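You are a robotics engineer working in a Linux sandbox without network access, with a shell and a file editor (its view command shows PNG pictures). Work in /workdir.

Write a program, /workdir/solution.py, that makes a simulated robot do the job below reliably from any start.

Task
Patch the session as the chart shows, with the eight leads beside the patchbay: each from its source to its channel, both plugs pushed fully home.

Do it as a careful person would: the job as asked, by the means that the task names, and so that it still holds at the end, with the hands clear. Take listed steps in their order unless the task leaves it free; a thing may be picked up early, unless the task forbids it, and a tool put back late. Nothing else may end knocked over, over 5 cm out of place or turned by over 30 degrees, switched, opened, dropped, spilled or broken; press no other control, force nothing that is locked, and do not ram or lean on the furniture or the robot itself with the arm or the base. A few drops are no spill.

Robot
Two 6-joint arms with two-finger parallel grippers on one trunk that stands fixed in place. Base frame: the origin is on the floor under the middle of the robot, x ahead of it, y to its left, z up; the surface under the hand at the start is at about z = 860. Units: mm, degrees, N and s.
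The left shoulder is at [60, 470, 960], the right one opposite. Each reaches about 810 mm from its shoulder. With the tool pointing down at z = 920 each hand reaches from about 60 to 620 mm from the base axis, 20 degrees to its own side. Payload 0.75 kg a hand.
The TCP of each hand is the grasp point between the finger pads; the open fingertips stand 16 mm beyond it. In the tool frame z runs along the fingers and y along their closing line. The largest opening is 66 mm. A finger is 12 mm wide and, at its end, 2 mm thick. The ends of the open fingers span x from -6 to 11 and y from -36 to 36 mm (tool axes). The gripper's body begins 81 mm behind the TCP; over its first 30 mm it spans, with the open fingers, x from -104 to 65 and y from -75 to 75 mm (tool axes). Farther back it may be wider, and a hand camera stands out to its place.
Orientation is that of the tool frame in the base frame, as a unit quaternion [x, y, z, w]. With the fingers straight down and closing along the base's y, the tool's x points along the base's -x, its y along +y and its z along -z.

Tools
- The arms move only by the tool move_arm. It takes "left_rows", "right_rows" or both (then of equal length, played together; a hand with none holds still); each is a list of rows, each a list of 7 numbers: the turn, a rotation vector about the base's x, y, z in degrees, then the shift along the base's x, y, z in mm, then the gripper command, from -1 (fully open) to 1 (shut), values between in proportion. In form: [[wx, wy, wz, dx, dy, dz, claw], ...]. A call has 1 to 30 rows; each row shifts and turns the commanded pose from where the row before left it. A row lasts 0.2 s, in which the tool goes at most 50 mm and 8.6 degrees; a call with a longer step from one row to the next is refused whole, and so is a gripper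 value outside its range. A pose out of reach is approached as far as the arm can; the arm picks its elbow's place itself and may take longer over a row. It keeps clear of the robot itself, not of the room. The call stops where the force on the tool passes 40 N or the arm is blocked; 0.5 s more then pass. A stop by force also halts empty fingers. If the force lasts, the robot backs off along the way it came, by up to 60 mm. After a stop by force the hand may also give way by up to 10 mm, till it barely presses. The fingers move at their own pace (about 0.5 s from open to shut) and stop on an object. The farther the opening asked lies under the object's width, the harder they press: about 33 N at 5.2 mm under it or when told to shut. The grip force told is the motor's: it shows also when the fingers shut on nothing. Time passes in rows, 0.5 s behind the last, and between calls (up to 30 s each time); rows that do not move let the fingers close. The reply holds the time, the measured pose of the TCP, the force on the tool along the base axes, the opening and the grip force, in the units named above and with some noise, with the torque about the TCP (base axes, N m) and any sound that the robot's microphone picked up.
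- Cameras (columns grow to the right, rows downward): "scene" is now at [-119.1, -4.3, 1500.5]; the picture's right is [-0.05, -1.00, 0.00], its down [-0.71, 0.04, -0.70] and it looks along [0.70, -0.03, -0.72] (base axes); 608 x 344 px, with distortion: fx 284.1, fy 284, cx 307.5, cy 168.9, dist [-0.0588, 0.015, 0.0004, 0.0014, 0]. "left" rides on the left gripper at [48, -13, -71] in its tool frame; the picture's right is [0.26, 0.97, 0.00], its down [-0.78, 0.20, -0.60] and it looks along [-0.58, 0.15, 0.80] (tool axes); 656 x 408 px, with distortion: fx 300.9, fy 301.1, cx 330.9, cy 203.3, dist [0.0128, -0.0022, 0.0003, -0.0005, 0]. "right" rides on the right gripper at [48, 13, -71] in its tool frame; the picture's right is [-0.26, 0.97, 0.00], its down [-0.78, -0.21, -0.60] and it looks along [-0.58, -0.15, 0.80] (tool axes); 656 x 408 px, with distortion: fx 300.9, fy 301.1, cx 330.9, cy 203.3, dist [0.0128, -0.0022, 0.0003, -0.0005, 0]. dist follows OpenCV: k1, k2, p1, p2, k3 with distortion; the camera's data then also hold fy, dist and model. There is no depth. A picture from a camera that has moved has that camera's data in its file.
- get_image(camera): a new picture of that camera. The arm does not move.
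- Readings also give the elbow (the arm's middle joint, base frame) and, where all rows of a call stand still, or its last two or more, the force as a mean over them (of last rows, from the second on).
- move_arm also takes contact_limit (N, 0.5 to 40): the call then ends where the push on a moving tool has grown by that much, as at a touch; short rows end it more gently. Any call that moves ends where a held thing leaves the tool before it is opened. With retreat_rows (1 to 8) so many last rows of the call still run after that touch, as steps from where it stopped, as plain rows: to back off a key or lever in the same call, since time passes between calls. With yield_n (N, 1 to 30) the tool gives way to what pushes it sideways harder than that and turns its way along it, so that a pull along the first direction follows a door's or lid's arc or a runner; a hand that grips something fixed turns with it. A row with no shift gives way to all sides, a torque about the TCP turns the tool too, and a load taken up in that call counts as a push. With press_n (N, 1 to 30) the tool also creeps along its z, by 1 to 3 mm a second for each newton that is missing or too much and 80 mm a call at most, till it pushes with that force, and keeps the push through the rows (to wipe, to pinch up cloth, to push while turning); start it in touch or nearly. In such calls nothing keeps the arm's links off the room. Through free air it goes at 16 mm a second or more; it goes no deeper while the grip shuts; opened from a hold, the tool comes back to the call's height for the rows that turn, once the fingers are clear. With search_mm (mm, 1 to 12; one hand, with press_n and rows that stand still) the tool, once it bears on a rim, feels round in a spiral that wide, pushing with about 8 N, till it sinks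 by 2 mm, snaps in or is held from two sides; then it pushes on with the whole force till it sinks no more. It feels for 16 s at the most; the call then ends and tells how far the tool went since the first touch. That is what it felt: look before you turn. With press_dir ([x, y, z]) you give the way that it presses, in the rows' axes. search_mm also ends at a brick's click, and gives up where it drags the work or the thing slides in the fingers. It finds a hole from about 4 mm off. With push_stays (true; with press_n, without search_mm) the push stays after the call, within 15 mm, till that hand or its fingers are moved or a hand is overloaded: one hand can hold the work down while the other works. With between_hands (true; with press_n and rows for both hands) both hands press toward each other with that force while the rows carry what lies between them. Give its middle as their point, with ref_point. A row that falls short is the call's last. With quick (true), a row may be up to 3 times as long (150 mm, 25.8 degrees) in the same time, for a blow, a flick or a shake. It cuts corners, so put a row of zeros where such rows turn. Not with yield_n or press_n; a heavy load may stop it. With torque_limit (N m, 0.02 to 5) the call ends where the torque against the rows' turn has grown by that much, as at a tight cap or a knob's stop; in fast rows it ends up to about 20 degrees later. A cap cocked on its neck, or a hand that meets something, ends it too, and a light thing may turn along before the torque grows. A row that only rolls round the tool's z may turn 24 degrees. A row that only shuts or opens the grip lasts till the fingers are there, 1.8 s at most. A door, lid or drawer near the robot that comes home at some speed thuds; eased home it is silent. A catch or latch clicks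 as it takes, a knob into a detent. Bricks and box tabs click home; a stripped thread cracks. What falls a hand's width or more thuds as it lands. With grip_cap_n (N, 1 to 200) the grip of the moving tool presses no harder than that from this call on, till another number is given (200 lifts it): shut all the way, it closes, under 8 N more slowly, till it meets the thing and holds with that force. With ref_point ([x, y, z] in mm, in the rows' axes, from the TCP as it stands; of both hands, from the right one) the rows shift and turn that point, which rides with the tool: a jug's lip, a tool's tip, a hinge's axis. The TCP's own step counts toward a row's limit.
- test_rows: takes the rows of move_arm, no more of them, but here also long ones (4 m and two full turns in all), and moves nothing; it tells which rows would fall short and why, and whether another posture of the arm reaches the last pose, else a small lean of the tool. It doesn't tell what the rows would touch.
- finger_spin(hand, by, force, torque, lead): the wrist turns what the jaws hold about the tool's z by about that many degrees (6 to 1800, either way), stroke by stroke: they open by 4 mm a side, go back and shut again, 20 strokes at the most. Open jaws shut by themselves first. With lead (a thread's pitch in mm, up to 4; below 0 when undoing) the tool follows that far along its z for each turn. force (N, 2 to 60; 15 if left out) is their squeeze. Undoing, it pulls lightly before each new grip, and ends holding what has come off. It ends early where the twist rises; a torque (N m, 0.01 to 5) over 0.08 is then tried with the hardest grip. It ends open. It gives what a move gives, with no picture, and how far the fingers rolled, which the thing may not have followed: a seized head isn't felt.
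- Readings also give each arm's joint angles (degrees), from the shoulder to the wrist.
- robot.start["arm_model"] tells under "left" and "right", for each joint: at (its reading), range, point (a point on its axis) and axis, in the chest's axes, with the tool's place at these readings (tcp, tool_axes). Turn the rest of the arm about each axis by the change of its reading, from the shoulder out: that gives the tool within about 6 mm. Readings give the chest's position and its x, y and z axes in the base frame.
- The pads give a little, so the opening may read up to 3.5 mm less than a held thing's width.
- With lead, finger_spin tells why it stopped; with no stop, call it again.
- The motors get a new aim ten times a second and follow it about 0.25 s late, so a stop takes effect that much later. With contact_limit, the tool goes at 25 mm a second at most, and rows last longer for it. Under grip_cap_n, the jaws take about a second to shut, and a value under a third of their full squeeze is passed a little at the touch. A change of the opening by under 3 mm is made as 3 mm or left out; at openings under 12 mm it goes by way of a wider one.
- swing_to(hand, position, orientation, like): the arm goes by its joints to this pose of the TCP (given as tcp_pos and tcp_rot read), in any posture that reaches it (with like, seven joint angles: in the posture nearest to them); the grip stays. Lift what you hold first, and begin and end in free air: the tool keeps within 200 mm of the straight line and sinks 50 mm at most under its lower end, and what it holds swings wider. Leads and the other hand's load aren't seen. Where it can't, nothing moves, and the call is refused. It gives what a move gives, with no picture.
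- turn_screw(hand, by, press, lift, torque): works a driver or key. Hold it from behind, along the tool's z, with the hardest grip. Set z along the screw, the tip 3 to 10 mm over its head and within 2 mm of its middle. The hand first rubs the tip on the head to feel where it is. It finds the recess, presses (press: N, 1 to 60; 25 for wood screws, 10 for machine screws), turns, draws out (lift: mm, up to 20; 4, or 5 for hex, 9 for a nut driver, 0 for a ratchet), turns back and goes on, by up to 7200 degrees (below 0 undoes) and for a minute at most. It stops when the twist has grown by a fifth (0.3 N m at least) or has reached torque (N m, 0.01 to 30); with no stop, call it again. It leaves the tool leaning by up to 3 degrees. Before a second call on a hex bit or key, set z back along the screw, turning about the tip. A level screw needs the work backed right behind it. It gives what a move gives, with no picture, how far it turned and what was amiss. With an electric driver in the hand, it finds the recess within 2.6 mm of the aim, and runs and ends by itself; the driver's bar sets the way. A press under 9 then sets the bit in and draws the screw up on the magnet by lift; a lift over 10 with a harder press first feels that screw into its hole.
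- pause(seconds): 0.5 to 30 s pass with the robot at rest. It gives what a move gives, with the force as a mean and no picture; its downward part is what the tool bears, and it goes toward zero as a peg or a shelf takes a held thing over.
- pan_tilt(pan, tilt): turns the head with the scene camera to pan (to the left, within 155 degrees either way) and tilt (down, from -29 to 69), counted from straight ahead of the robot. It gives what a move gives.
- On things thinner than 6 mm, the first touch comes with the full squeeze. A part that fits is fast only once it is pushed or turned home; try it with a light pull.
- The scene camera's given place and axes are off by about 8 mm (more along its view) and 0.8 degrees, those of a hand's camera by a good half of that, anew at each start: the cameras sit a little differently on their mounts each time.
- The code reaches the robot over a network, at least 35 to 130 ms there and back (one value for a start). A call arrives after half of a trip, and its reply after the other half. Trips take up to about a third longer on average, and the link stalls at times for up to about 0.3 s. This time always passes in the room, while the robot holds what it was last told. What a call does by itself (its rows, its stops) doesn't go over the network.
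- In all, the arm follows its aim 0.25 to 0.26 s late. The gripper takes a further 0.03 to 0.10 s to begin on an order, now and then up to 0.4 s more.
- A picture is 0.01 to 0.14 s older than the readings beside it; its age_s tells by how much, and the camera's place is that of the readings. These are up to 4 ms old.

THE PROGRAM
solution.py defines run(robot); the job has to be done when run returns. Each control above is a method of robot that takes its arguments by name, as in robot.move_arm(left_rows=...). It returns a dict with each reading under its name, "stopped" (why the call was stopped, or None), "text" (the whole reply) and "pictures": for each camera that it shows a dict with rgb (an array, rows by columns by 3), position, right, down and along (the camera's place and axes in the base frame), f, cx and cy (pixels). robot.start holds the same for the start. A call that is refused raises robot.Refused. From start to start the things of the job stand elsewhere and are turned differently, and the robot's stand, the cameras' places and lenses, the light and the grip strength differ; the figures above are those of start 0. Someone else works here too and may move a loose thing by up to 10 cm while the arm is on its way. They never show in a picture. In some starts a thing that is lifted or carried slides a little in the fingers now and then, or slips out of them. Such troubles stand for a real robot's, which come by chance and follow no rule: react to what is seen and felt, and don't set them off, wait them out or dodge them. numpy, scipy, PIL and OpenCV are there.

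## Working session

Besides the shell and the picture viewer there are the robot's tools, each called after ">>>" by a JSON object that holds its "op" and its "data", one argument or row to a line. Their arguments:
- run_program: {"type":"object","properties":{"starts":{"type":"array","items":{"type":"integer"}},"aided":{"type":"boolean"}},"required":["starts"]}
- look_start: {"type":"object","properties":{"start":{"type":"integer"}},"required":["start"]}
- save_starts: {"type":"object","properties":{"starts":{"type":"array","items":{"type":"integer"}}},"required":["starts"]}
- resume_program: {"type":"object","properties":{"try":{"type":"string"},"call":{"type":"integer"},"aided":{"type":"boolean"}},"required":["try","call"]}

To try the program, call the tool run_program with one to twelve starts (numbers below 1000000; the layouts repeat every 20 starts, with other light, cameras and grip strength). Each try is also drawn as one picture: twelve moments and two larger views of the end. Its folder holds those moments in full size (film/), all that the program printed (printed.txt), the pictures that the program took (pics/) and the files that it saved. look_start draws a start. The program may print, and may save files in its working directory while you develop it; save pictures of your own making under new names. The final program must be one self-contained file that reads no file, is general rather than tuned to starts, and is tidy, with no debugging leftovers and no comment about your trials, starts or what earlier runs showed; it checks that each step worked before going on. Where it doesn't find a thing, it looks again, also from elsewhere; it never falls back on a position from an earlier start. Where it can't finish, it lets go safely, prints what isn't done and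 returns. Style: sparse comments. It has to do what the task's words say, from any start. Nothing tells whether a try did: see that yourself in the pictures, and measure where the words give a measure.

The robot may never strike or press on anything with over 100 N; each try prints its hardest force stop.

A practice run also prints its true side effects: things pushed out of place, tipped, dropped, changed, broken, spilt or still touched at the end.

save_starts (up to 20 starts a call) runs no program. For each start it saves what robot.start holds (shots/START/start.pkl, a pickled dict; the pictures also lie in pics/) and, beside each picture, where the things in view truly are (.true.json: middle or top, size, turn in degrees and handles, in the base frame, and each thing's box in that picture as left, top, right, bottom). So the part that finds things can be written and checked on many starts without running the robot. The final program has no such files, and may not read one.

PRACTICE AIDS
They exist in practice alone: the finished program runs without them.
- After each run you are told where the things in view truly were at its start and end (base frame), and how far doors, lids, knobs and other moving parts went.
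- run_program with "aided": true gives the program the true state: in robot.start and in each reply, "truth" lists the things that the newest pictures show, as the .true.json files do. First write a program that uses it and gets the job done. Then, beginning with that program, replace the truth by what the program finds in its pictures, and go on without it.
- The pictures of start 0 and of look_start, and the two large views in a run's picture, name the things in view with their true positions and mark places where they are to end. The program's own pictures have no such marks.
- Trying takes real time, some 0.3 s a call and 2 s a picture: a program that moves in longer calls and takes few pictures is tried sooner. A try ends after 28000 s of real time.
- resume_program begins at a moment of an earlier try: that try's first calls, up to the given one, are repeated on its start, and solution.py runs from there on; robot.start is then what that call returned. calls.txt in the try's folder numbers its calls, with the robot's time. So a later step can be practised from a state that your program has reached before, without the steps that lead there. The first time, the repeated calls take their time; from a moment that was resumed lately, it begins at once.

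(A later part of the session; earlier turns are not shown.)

```bash
cd /workdir; cat src/p0_head.py src/p1_bay.py src/p2_kin.py src/p3_see.py
```

```text
"""Patches eight leads into a desk patchbay as its chart shows."""
from collections import namedtuple
from contextlib import suppress
from copy import copy
from functools import lru_cache
from itertools import product

import cv2
import numpy as np
from scipy.optimize import least_squares
from scipy.spatial.transform import Rotation

UP = np.array([0.0, 0.0, 1.0])


def unit(v):
    return np.asarray(v, float) / np.linalg.norm(v, axis=-1, keepdims=True)


def turn(vector):
    return Rotation.from_rotvec(vector).as_matrix()


def turn_of(matrix):
    return Rotation.from_matrix(matrix).as_rotvec()


def about_z(degrees):
    return turn(UP * np.radians(degrees))


def heading(v):
    return float(np.degrees(np.arctan2(v[1], v[0])))


def wrap(degrees):
    return (degrees + 180.0) % 360.0 - 180.0


class View:
    """A picture, freed of distortion, with the place and axes of its camera in some frame."""

    def __init__(self, picture, white=(0.0, 0.0)):
        self.picture = picture  #DEV
        self.lens = np.array([[picture["f"], 0, picture["cx"]], [0, picture.get("fy", picture["f"]), picture["cy"]], [0, 0, 1]])
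        self.size = picture["rgb"].shape[1::-1]
        maps = cv2.initUndistortRectifyMap(self.lens, np.array(picture.get("dist", np.zeros(5)), float), None,
                                           self.lens, self.size, cv2.CV_32FC1)
        self.rgb = cv2.remap(picture["rgb"], *maps, cv2.INTER_CUBIC, borderMode=cv2.BORDER_REPLICATE)
        self.logs = np.log(cv2.GaussianBlur(self.rgb.astype(np.float32), (0, 0), 0.6) + 8)
        self.white = np.float32(white)
        self.chroma = self.logs[..., [0, 2]] - self.logs[..., [1]] - self.white
        self.place = np.array(picture["position"], float)
        self.axes = Rotation.from_matrix(np.array([picture["right"], picture["down"], picture["along"]], float).T).as_matrix()

    def at(self, place, axes):
        view = copy(self)
        view.place, view.axes = place, axes
        return view

    def within(self, origin, axes):
        return self.at(axes.T @ (self.place - origin), axes.T @ self.axes)

    def project(self, points):
        rays = (np.asarray(points, float) - self.place) @ (self.axes @ self.lens.T)
        return rays[..., :2] / np.maximum(rays[..., 2:], 1.0)

    def ray(self, pixel):
        return unit(self.axes @ np.linalg.solve(self.lens, [*pixel, 1.0]))

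    def shows(self, pixels, margin=1):
        return np.all((pixels >= margin) & (pixels <= np.array(self.size) - 1 - margin), -1)

    def sample(self, image, points):
        """Values of the image at a 2-D array of points; zero where they are out of view."""
        return cv2.remap(image, self.project(points).astype(np.float32), None, cv2.INTER_LINEAR)


def grid(origin, first, second, half_first, half_second, step):
    a = np.arange(-round(half_first / step), round(half_first / step) + 1) * step
    b = np.arange(-round(half_second / step), round(half_second / step) + 1) * step
    return np.asarray(origin, float) + a[:, None, None] * np.asarray(first) + b[None, :, None] * np.asarray(second)


def peak(score):
    """Row and column of the highest value, to a fraction of a cell."""
    i, j = np.unravel_index(np.argmax(score), score.shape)
    place = [float(i), float(j)]
    for axis, (line, k) in enumerate(((score[:, j], i), (score[i], j))):
        if 0 < k < len(line) - 1:
            place[axis] += 0.5 * (line[k - 1] - line[k + 1]) / min(line[k - 1] - 2 * line[k] + line[k + 1], -1e-6)
    return np.array(place), float(score[i, j])


# The patchbay, in its own frame: origin amid the jacks on the panel, x to the back, y to the left.
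PITCH, ROW, BAY_HALF, BAY_HEIGHT = 38.0, 30.0, np.array([70.0, 175.0]), 50.0
LABEL_ROWS, LABEL_HALF, NUT_TOP = ((45.85, 63.15), (-64.55, -44.75)), 18.0, 0.3
EX, EY = np.array([1.0, 0.0, 0.0]), np.array([0.0, 1.0, 0.0])


def jack(row, number):
    return np.array([ROW if row == "source" else -ROW, (4.5 - number) * PITCH, NUT_TOP])


def panel_drawing(points, soft):
    """Brightness of the panel at these points, with edges blurred over `soft` mm."""
    x, y = points[..., 0], points[..., 1]

    def inside(depth):
        return np.clip(0.5 + depth / soft, 0, 1)

    across = (y + 4 * PITCH) % PITCH - PITCH / 2
    in_row = inside(4 * PITCH - np.abs(y))
    label = sum(inside(x - low) * inside(high - x) for low, high in LABEL_ROWS) * inside(LABEL_HALF - np.abs(across))
    along = np.abs(x) - ROW
    hexagon = np.maximum(np.abs(across), 0.5 * np.abs(across) + 0.866 * np.abs(along))
    nut = inside(7.0 - hexagon) * inside(np.hypot(along, across) - 3.8)
    return ((label + 0.6 * nut) * in_row).astype(np.float32)


def panel_marks():
    """Points of the panel that can be matched, each with the half size of its patch."""
    marks = [(jack(row, n), 9.5, 9.5) for row in ("source", "channel") for n in range(1, 9)]
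    for low, high in LABEL_ROWS:
        for k in range(-4, 5):
            marks += [(np.array([x, k * PITCH, 0.0]), 4.0, 5.0) for x in (low, high)]
    return marks


def contrast_of(image, drawing):
    return cv2.matchTemplate(image, drawing - drawing.mean(), cv2.TM_CCORR) / (drawing.var() * drawing.size)


def find_bay(view, middle=(380.0, 0.0, 910.0), yaws=range(-20, 21, 2), reach=(231, 375)):
    """Origin and heading of the patchbay in a distant view, with the quality of the match. Both rows of labels have to show."""
    step, best = 3.0, (None, 0.0, -1.0)
    drawing = panel_drawing(grid([0, 0, 0], EX, EY, 69, 165, step), 6.0)
    for yaw in yaws:
        axes = about_z(yaw)
        points = grid(middle, axes[:, 0], axes[:, 1], 69 + reach[0], 165 + reach[1], step)
        image = view.sample(view.rgb.min(2).astype(np.float32), points)
        contrast = np.minimum(contrast_of(image[:-24], drawing[:-24]), contrast_of(image[24:], drawing[24:]))
        score = cv2.matchTemplate(image, drawing, cv2.TM_CCOEFF_NORMED) * np.clip(contrast / 70, 0, 1)
        place, quality = peak(score)
        if quality > best[2]:
            offset = (place - (np.array(score.shape) - 1) / 2) * step
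            best = (middle + axes[:, :2] @ offset, float(yaw), quality)
    return best


def match_marks(view, grey, reach, step):
    """Correlation map of each mark that the view shows, over shifts of up to `reach` mm."""
    maps = []
    for point, half_x, half_y in panel_marks():
        sight = point - view.place
        distance = np.linalg.norm(sight)
        corners = point + np.array([[a * half_x, b * half_y, 0] for a in (-1, 1) for b in (-1, 1)])
        if not view.shows(view.project(corners)).all() or -sight[2] < 0.25 * distance:
            continue
        soft = max(2 * step, 2.0 * distance / view.lens[0, 0])
        patch = panel_drawing(grid(point, EX, EY, half_x, half_y, step), soft)
        cells = (np.array(patch.shape) - 1) // 2 + round(reach / step)
        image = view.sample(grey, grid(point, EX, EY, cells[0] * step, cells[1] * step, step))
        maps.append((point, cv2.matchTemplate(image, patch, cv2.TM_CCOEFF_NORMED) * np.clip(contrast_of(image, patch) / 25, 0, 1)))
    return maps


def nudged(view, nudge):
    return view.at(view.place + nudge[:3], turn(nudge[3:]) @ view.axes)


def register(view, doubt, nudge, reach):
    """Fits the nudge that puts the panel's marks on a view. Returns it, its covariance, marks found and missed."""
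    grey, weight = view.rgb.astype(np.float32).mean(2), np.linalg.cholesky(np.linalg.inv(doubt)).T
    maps = match_marks(nudged(view, nudge), grey, reach, 1.0)
    if len(maps) < 3:
        return None
    votes = sum(cv2.dilate(np.clip(score, 0, 1) ** 3, np.ones((3, 3))) for _, score in maps)
    nudge = nudge - np.r_[peak(cv2.GaussianBlur(votes, (0, 0), 1.5))[0] - round(reach), 0, 0, 0, 0]
    for span, step in ((min(reach, 7.0), 0.5), (3.0, 0.5), (1.5, 0.25)):
        moved, points, pixels = nudged(view, nudge), [], []
        maps = match_marks(moved, grey, span, step)
        for point, score in maps:
            place, quality = peak(score)
            offset = place * step - span
            if quality > 0.68 and np.abs(offset).max() < span - step:
                points.append(point)
                pixels.append(moved.project(point + np.r_[offset, 0]))
        if len(points) < 3:
            return None

        def errors(x):
            miss = (nudged(view, x).project(points) - pixels) / 0.8
            size = np.linalg.norm(miss, axis=1, keepdims=True) + 1e-9
            return np.r_[(miss * np.sqrt(4 * np.log1p(size ** 2 / 4)) / size).ravel(), weight @ x]

        fit = least_squares(errors, nudge, x_scale=np.sqrt(np.diag(doubt)), max_nfev=30)
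        nudge = fit.x
    found = int((np.linalg.norm(nudged(view, nudge).project(points) - pixels, axis=1) < 2.0).sum())
    if found < 3 or np.sum((weight @ nudge) ** 2) > 16 + 2 * found:
        return None
    return nudge, np.linalg.inv(fit.jac.T @ fit.jac), found, len(maps) - found


def register_anew(view, doubt):
    """Like register, where the view may be off by more than one jack."""
    def best(fits):
        return max(filter(None, fits), key=lambda fit: fit[2] - 0.5 * fit[3], default=None)

    fit = None
    for nudge in [np.zeros(6), *np.random.default_rng(0).multivariate_normal(np.zeros(6), 1.5 * doubt, 80)]:
        fit = best([fit, register(view, doubt, nudge, 16.0)])
        if fit and fit[2] >= 25:
            break
    if fit is None or fit[2] < 18:
        return None
    return best(register(view, doubt, fit[0] + np.r_[EY * PITCH * k, 0, 0, 0], 7.0) for k in (0, -1, 1))


JOINTS = [0, 1, 3, 4, 5, 6]


class Chain:
    """Kinematics of one arm, in the base frame."""

    def __init__(self, model, chest, chest_axes):
        frame = np.array(chest_axes, float).T
        self.zero = np.radians(np.array(model["at"])[JOINTS])
        self.limits = np.radians(np.array(model["range"])[JOINTS])
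        self.points = np.array(model["point"])[JOINTS] @ frame.T + chest
        self.axes = [unit(frame @ axis) for axis in np.array(model["axis"])[JOINTS]]
        self.tcp = frame @ model["tcp"] + chest
        self.tool = Rotation.from_matrix(frame @ np.array(model["tool_axes"]).T).as_matrix()
        shoulder, elbow, _, wrist = self.points[1:5]
        self.wrist = self.tool.T @ (wrist - self.tcp)
        self.span = np.linalg.norm(elbow - shoulder) + np.linalg.norm(wrist - elbow) - 8

    def forward(self, joints):
        """Place and axes of the tool, and the Jacobian."""
        spin, shift, points, axes = np.eye(3), np.zeros(3), [], []
        for point, axis, angle in zip(self.points, self.axes, joints - self.zero):
            points.append(spin @ point + shift)
            axes.append(spin @ axis)
            step = cv2.Rodrigues(axis * angle)[0]
            shift = shift + spin @ (point - step @ point)
            spin = spin @ step
        place = spin @ self.tcp + shift
        return place, spin @ self.tool, np.vstack([np.cross(axes, place - np.array(points)).T, np.array(axes).T])

    def solve(self, place, axes, joints):
        """Joint angles for a pose, found from the given ones on, and how far they fall short in mm."""
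        scale = np.array([1, 1, 1, 200, 200, 200])
        for _ in range(40):
            now, now_axes, jacobian = self.forward(joints)
            miss = np.r_[place - now, turn_of(axes @ now_axes.T)] * scale
            if np.linalg.norm(miss) < 0.01:
                break
            jacobian = jacobian * scale[:, None]
            step = np.linalg.solve(jacobian.T @ jacobian + 25 * np.eye(6), jacobian.T @ miss)
            joints = joints + step * min(1, 0.4 / np.abs(step).max())
        return joints, float(np.linalg.norm(miss))

    def reach(self, place, axes, seed=None):
        """Joint angles for a pose, well within their ranges and with the wrist bent down, or None."""
        arm = place + axes @ self.wrist - self.points[1]
        if np.linalg.norm(arm) > self.span:
            return None
        if seed is None:
            waist = self.axes[0][2] * np.radians(heading(arm))
            seed = np.array([waist, 0.2, 1.3, 0.0, 1.3, 0.0])
            seed[5] = turn_of(axes @ self.forward(seed)[1].T) @ self.forward(seed)[2][3:, 5]
        joints, miss = self.solve(place, axes, seed)
        joints = np.radians(wrap(np.degrees(joints)))
        inside = np.all(np.abs(joints - self.limits.mean(1)) < np.diff(self.limits).ravel() / 2 - 0.07)
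        return joints if miss < 0.5 and inside and abs(joints[3]) < 2.3 else None


def mount_shift(views, gap):
    """How far the camera truly sits from its given place, from views of the open fingers in the tool's frame."""
    view, pixels = views[0], []
    image = np.log(np.max([v.rgb.max(2) for v in views], 0).astype(np.float32) + 20)
    corners = np.array([[11.0, -gap / 2, 16.0], [11.0, gap / 2, 16.0]])
    cells = np.stack(np.meshgrid(np.arange(-18, 19), np.arange(-18, 19)), -1)
    for corner, side in zip(corners, (-1, 1)):
        at, *rays = view.project(corner + np.array([[0, 0, 0], [-11, 0, 0], [19, side * 16, -61]]))
        wedge = np.ones(cells.shape[:2], np.float32)
        for edge, other in (rays, rays[::-1]):
            normal = unit([at[1] - edge[1], edge[0] - at[0]])
            wedge *= np.clip(0.5 + cells @ normal * np.sign(normal @ (other - at)) / 2, 0, 1)
        u, v = np.round(at).astype(int)
        place, match = peak(cv2.matchTemplate(image[v - 78:v + 79, u - 78:u + 79], -wedge, cv2.TM_CCOEFF_NORMED))
        if match < 0.75:
            return None
        pixels.append(np.array([u, v]) + place[::-1] - 60)
    fit = least_squares(lambda shift: (view.project(corners - shift) - pixels).ravel(), np.zeros(3))
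    return fit.x if np.linalg.norm(fit.fun) < 6 and np.linalg.norm(fit.x) < 25 else None


def white_of(view):
    """The colour cast of a camera, from the brightest of the nearly grey pixels."""
    grey = np.abs(view.chroma).max(2) < 0.35
    light = view.logs.mean(2)
    return np.median(view.chroma[grey & (light >= np.percentile(light[grey], 90))], 0)


# Log ratios red/green and blue/green of each lead's colour, less those of white.
TINTS = {"red": (1.0, -0.12), "orange": (0.59, -0.88), "yellow": (0.16, -1.15), "green": (-0.62, -0.47),
         "blue": (-0.35, 0.58), "purple": (0.41, 0.7), "pink": (0.52, 0.16), "white": (0.0, 0.0)}
# A plug, measured from the middle of its coloured body toward its tip.
TIP, COLLAR, BODY, BOOT = 50.0, 20.3, 14.0, -24.0
SHAFT_RADIUS, RADIUS, BOOT_RADII = 3.0, 7.0, (4.3, 2.8)
SIDES, BRIGHTEST = np.arange(0, 360, 15), float(np.log(255 + 8))
Plug = namedtuple("Plug", "middle axis quality", defaults=[1.0])


def tip_of(plug):
    return plug.middle + plug.axis * TIP


def washed_out(view, colour):
    """How much each pixel looks like this lead in a light so bright that the picture clips. Plain white counts beside such pixels."""
    tint = np.float32([TINTS[colour][0], 0, TINTS[colour][1]])
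    darkest, shade = np.argmin(tint), tint + np.insert(view.white, 1, 0)
    expected = np.minimum(view.logs[..., [darkest]] + shade - shade[darkest], BRIGHTEST)
    depth = (BRIGHTEST - view.logs[..., darkest]) / np.ptp(tint)
    like = np.exp(-((view.logs - expected) ** 2).sum(2) / 0.012) * (view.logs.max(2) > BRIGHTEST - 0.025)
    tinted = like * np.clip((depth - 0.1) / 0.12, 0, 1)
    return like * cv2.dilate(np.clip(cv2.blur(tinted, (5, 5)) * 3, 0, 1), np.ones((17, 17)))


def likeness(view, colour):
    """How much each pixel looks like this lead, from 0 to 1."""
    tint = np.float32(TINTS[colour])
    if colour == "white":
        like = np.exp(-(view.chroma ** 2).sum(2) / 0.06) * np.clip((view.logs.mean(2) - 4.0) / 0.7, 0, 1)
        return like * (1 - washed_out(view, "pink"))
    strength = np.clip(view.chroma @ tint / (tint @ tint), 0.85, 1.2 if colour == "pink" else 1.8)
    miss = ((view.chroma - strength[..., None] * tint) ** 2).sum(2)
    return np.maximum(np.exp(-miss / (0.075 * strength ** 2)) * np.clip((view.logs.max(2) - 3.0) / 0.5, 0, 1), washed_out(view, colour))


def edge_field(view, blur):
    """Per pixel, a vector of twice the angle of the gradient; its length is 1 on the crest of a clear edge."""
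    image = cv2.GaussianBlur(np.dstack([view.logs.mean(2), view.chroma]), (0, 0), blur)
    dx, dy = (cv2.Scharr(image, -1, *order, scale=(blur + 0.8) / 13) for order in ((1, 0), (0, 1)))
    field = np.dstack([(dx * dx - dy * dy).sum(2), (2 * dx * dy).sum(2)])
    crest = cv2.dilate(np.linalg.norm(field, axis=2), np.ones((2 * round(blur) + 3,) * 2))
    return field / (crest + 0.15 ** 2)[..., None]


def plug_outline(from_behind, held):
    """Spots on a plug's edges (along it, across the sight, toward the eye), the way they run, and their weights."""
    def sides(weight, count, first, last):
        return [((along, k * radius, 0), (last[0] - first[0], k * (last[1] - first[1]), 0), weight / count / 2)
                for along, radius in np.linspace(first, last, count) for k in (-1, 1)]

    def arc(weight, along, radius, angles, near=1):
        return [((along, k * radius * np.sin(a), near * radius * np.cos(a)), (0, k * np.cos(a), -near * np.sin(a)),
                 weight / len(angles) / 2) for a in angles for k in (-1, 1)]

    near = 1 if from_behind else -1
    edges = sides(2.0, 7, (COLLAR + 7, SHAFT_RADIUS), (TIP - 3, SHAFT_RADIUS))
    edges += sides(0.6, 2, (BODY + 2, RADIUS), (COLLAR - 1.5, RADIUS))
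    edges += sides(0.8 if held else 2.5, 6, (3 - BODY, RADIUS), (BODY - 2, RADIUS))
    edges += sides(0.8, 3, (BOOT + 1, BOOT_RADII[1] + 0.15), (BOOT + 6, BOOT_RADII[1] + 0.9))
    edges += arc(0.8, TIP + 0.2, 0.8, (0.3,), near) + arc(0.8, COLLAR, RADIUS, (0.65, 0.95), near)
    edges += arc(1.5, BODY, RADIUS, (0.15, 0.5, 0.85)) + arc(0.8, -BODY, RADIUS, (0.75, 1.05), -near)
    edges += arc(1.0, -BODY, BOOT_RADII[0] if from_behind else RADIUS, (0.1, 0.35))
    edges += arc(0.5, BOOT, BOOT_RADII[1], (0.3,))
    spots, ways, weights = (np.float32(part) for part in zip(*edges))
    return np.vstack([spots, spots + 0.5 * unit(ways)]).astype(np.float32), weights / weights.sum()


class PlugMatcher:
    """Scores poses of a plug of one colour against a view. A pose is the middle followed by the axis."""

    def __init__(self, view, colour, held=False):
        self.view, self.colour, self.held = view, colour, held
        self.like, self.light = likeness(view, colour), view.logs.max(2)
        self.fields = {blur: edge_field(view, blur) for blur in (2.0, 0.7)}
        self.outlines = np.array([plug_outline(behind, held)[0] for behind in (False, True)])
        self.weights = plug_outline(True, held)[1]

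    def pixels(self, poses, spots):
        sight, axis = poses[:, :3] - self.view.place, unit(poses[:, 3:])
        side, camera = unit(np.cross(axis, sight)), self.view.axes @ self.view.lens.T
        frames = np.stack([axis, side, np.cross(axis, side)], 1) @ camera
        rays = np.float32(spots) @ np.float32(frames) + np.float32(sight @ camera)[:, None]
        return rays[..., :2] / np.maximum(rays[..., 2:], 1)

    def mean(self, image, poses, alongs, acrosses, radius):
        spots = [(s, a, np.sqrt(max(radius ** 2 - a * a, 0))) for s in alongs for a in acrosses]
        return cv2.remap(image, self.pixels(poses, spots), None, cv2.INTER_LINEAR).mean(1)

    def areas(self, poses):
        """How well the coloured body and the black boot fit, up to 1."""
        length = np.linspace(-11, 11, 5)
        body = self.mean(self.like, poses, length, (-4.5, 0, 4.5), RADIUS)
        around = self.mean(self.like, poses, length, (-9.5, 9.5), 0) + 0.4 * self.mean(self.like, poses, (-20,), (0,), 3.3)
        if self.colour != "white":
            around += 0.4 * self.mean(self.like, poses, (17.5, 30), (-2, 2), 5)
        darker = (self.mean(self.light, poses, (-8, 8, 17), (-3, 3), RADIUS)
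                  - self.mean(self.light, poses, (-19, -22), (0,), 3.3))
        return body * (0.6 + 0.4 * np.clip(darker / 0.7, -1, 1)) - 0.5 * around

    def edges(self, poses, blur=0.7):
        """How well the edges fit, up to 1."""
        behind = np.sum((poses[:, :3] - self.view.place) * poses[:, 3:], 1) > 0
        spots, ahead = np.split(self.pixels(poses, self.outlines[behind.astype(int)]), 2, 1)
        u, v = np.moveaxis(ahead - spots, 2, 0)
        field = cv2.remap(self.fields[blur], np.ascontiguousarray(spots), None, cv2.INTER_LINEAR)
        return (field[..., 0] * (v * v - u * u) - field[..., 1] * 2 * u * v) / (u * u + v * v + 1e-6) @ self.weights

    def fit(self, poses, cost):
        """The best plug found by differential evolution from these poses on; `cost` rates a pose's unlikeliness."""
        random = np.random.default_rng(0)
        scores = self.areas(poses) - cost(poses)
        poses = poses[np.argsort(-scores)[:200]]
        for blur, rounds in ((2.0, 14), (0.7, 22)):
            def rate(poses):
                return self.edges(poses, blur) + 0.5 * self.areas(poses) - cost(poses)

            scores = rate(poses)
            for _ in range(rounds):
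                best = poses[np.argsort(-scores)[random.integers(0, 25, len(poses))]]
                first, second = poses[random.integers(0, len(poses), (2, len(poses)))]
                step = random.uniform(0.1, 0.7, (len(poses), 1))
                trials = poses + random.uniform(0, 1.2, step.shape) * (best - poses) + step * (first - second)
                trials += random.normal(0, blur, poses.shape) * [0.08, 0.08, 0.08, 0.003, 0.003, 0.003]
                trials[:, 3:] = unit(trials[:, 3:])
                rated = rate(trials)
                poses, scores = np.where((rated > scores)[:, None], trials, poses), np.maximum(rated, scores)
        best = poses[[np.argmax(scores)]]
        shaft = 0 if self.colour == "white" else self.mean(self.like, best, (28, 34, 40, 46), (-1, 1), SHAFT_RADIUS)
        quality = self.edges(best) * np.clip(self.areas(best) / 0.4, 0, 1) * np.clip(1.2 - shaft, 0, 1)
        return Plug(best[0, :3], best[0, 3:], float(quality[0]))


def floor_at(points):
    return np.where(np.all(np.abs(np.asarray(points)[..., :2]) <= BAY_HALF, -1), 0.0, -BAY_HEIGHT)


def hangs(point):
    """Whether a plug's middle is below the desk's top, so over its front edge."""
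    return point[2] < 3 - BAY_HEIGHT


def height_over_floor(poses):
    """How far the lowest point of each plug is above the desk or the panel."""
    level = np.sqrt(np.clip(1 - poses[:, 5] ** 2, 0, 1))
    points = [(poses[:, :3] + along * poses[:, 3:], radius) for along, radius in
              ((TIP - 1, SHAFT_RADIUS), (COLLAR, RADIUS), (-BODY, RADIUS))]
    return np.min([point[:, 2] - radius * level - floor_at(point) for point, radius in points], 0)


def settled(plug, ray):
    """The plug slid along the line of sight onto the desk or the panel, if it is that close to lying there."""
    axis = unit(plug.axis * [1, 1, 0]) if abs(plug.axis[2]) < 0.08 else plug.axis
    height = height_over_floor(np.r_[plug.middle, axis][None])[0]
    if not -10 < height < 3 or ray[2] > -0.4:
        return plug
    return Plug(plug.middle - ray * height / ray[2], axis, plug.quality)


def loose_plugs(view, colour, around, within):
    """The plugs of a colour that a view shows within some distance of a point, best first."""
    def cost(poses):
        if hangs(around):
            return 0.05 * (1 + poses[:, 5])
        height = height_over_floor(poses)
        return 0.02 * np.clip(-2 - height, 0, 50) + 0.006 * np.clip(np.abs(height), 0, 12) + 0.3 * np.clip(poses[:, 5] - 0.05, 0, 0.4)

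    matcher, random, plugs = PlugMatcher(view, colour), np.random.default_rng(0), []
    solid = cv2.GaussianBlur(cv2.erode(matcher.like, np.ones((7, 7))), (0, 0), 4)
    spots = np.argwhere((solid == cv2.dilate(solid, np.ones((15, 15)))) & (solid > 0.1))
    for row, column in sorted(spots, key=lambda spot: -solid[tuple(spot)])[:30]:
        ray = view.ray((column, row))
        points = view.place + np.arange(55, 500, 2.0)[:, None] * ray
        if hangs(around):
            possible = (points[:, 0] < -70) & (points[:, 2] < -35) & (points[:, 2] > -240)
        else:
            possible = np.logical_and.accumulate(points[:, 2] > floor_at(points) + 1) & (points[:, 2] < 90)
        points = points[possible & (np.linalg.norm((points - around)[:, :2], axis=1) < within)]
        if not len(points) or any(np.linalg.norm(np.cross(plug.middle - view.place, ray)) < 13 for plug in plugs):
            continue
        shares = random.random(3000) ** (1 if hangs(around) else 3)
        middles = points[-1 - (len(points) * shares).astype(int)] + random.normal(0, 3, (3000, 3))
        axes = unit(random.normal(0, 1, (3000, 3)) * [1, 1, 0.5] - 2 * UP * hangs(around))
        poses = np.c_[middles, axes]
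        if np.max(matcher.areas(poses) - cost(poses)) > 0.3:
            plug = matcher.fit(poses, cost)
            on_chart = plug.middle[0] > 150 and abs(plug.middle[1]) < 250
            if plug.quality > 0.25 and not on_chart and all(np.linalg.norm(plug.middle - other.middle) > 10 for other in plugs):
                plugs.append(plug if hangs(around) else settled(plug, ray))
    return sorted(plugs, key=lambda plug: -plug.quality)


def standing_plug(view, colour, socket):
    """The plug that stands in a jack, at any depth."""
    def cost(poses):
        foot = poses[:, :3] + poses[:, 3:] * poses[:, 2:3] - socket
        return (0.02 * (np.sum(foot[:, :2] ** 2, 1) / 1.0 ** 2 + np.sum(poses[:, 3:5] ** 2, 1) / 0.05 ** 2)
                + 0.1 * np.clip(COLLAR - 2 - poses[:, 2], 0, None))

    random = np.random.default_rng(0)
    axes = unit(random.normal(0, 0.04, (1500, 3)) - UP)
    middles = socket - axes * random.uniform(COLLAR - 2, TIP, (1500, 1)) + random.normal(0, 1, (1500, 3))
    return PlugMatcher(view, colour).fit(np.c_[middles, axes], cost)


def hand_angle(plug):
    return float(np.degrees(np.arctan2(plug.axis[0], plug.axis[2])))


def held_plug(view, colour, expected, slide, swing):
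    """The plug between the fingers, from a view in the tool's frame. It is expected within `slide` mm and `swing` degrees."""
    def cost(poses):
        moved = np.linalg.norm(poses[:, :3] - expected.middle, axis=1) / slide
        turned = np.degrees(np.linalg.norm(poses[:, 3:] - expected.axis, axis=1)) / swing
        return 0.02 * ((poses[:, 1] / 0.7) ** 2 + (poses[:, 4] / 0.03) ** 2) + 0.04 * np.log1p(moved ** 2 + turned ** 2)

    random = np.random.default_rng(0)
    angles = np.radians(hand_angle(expected) + random.normal(0, 2 * swing + 5, 4000))
    middles = expected.middle * [1, 0, 1] + random.normal(0, 1, (4000, 3)) * [slide + 3, 0.4, slide + 3]
    return PlugMatcher(view, colour, held=True).fit(np.c_[middles, np.sin(angles), 0 * angles, np.cos(angles)], cost)


def cord_beside(view, socket, colours):
    """A cord that lies on the panel close to a jack: how clearly it shows, the way to it and its distance.

    One that hangs in the air looks too wide to count."""
    best = (0.0, EX, 0.0)
    for colour in colours:
        like = likeness(view, colour)
        for way in (about_z(angle) @ EX for angle in range(0, 180, 10)):
            points = grid(socket + UP * 2, way, np.cross(UP, way), 15, 12, 0.5)
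            radius, along = np.linalg.norm((points - socket)[..., :2], axis=2), np.abs(np.arange(-24, 25)) / 2
            counts = view.shows(view.project(points)) & (radius > 9 if colour == "white" else along <= 6)
            across = (view.sample(like, points) * counts).sum(1) / np.maximum(counts.sum(1), 10)
            flanks = np.maximum(np.maximum(across[:-16], across[16:]), across[1:-15] + across[15:-1] - 0.5)
            ridge = np.convolve(across, np.ones(5) / 5, "same")[8:-8] - flanks
            offset = (np.argmax(ridge) - 22) / 2
            if ridge.max() > best[0]:
                best = (float(ridge.max()), way * (1 if offset >= 0 else -1), abs(offset))
    return best


def cord_under(views, socket, colours):
    """For each of SIDES, how clearly the views show a cord that passes under the collar of a plug on that side."""
    across, side, radius, flank, bend, rise, along = np.meshgrid(
        (0, -4.2, 4.2), np.radians(SIDES), (5, 7), (-1, 1), (-0.03, 0, 0.025, 0.05), (0, 0.2, 0.45), np.arange(4, 19, 2), indexing="ij")
    flat = (radius + 1j * flank * along * np.exp(0.5j * flank * bend * along) + across * np.exp(1j * flank * bend * along)) * np.exp(1j * side)
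    points = socket + np.stack([flat.real, flat.imag, 2 + rise * np.maximum(along - 5, 0)], -1)
    shown, ridges = 0, 0
    for view in views:
        rays = view.place - points[0]
        hidden = [np.linalg.norm((points[0] - socket + rays * far)[..., :2], axis=-1) < 7.5 for far in np.linspace(0.01, 34 / rays[..., 2].mean(), 9)]
        seen = view.shows(view.project(points[0])) & ~np.any(hidden, 0)
        likes = np.array([view.sample(likeness(view, colour), points.reshape(3 * len(SIDES), -1, 3)).reshape(along.shape) for colour in colours])
        shown, ridges = shown + seen.sum(-1), ridges + ((likes[:, 0] - likes[:, 1:].mean(1)) * seen).sum(-1)
    flanks = ((ridges + 0.3 * len(views)) / (shown + len(views))).max((-1, -2))
    return (0.5 * flanks.min(-1) + 0.5 * flanks.mean(-1)).max((0, 2))
```

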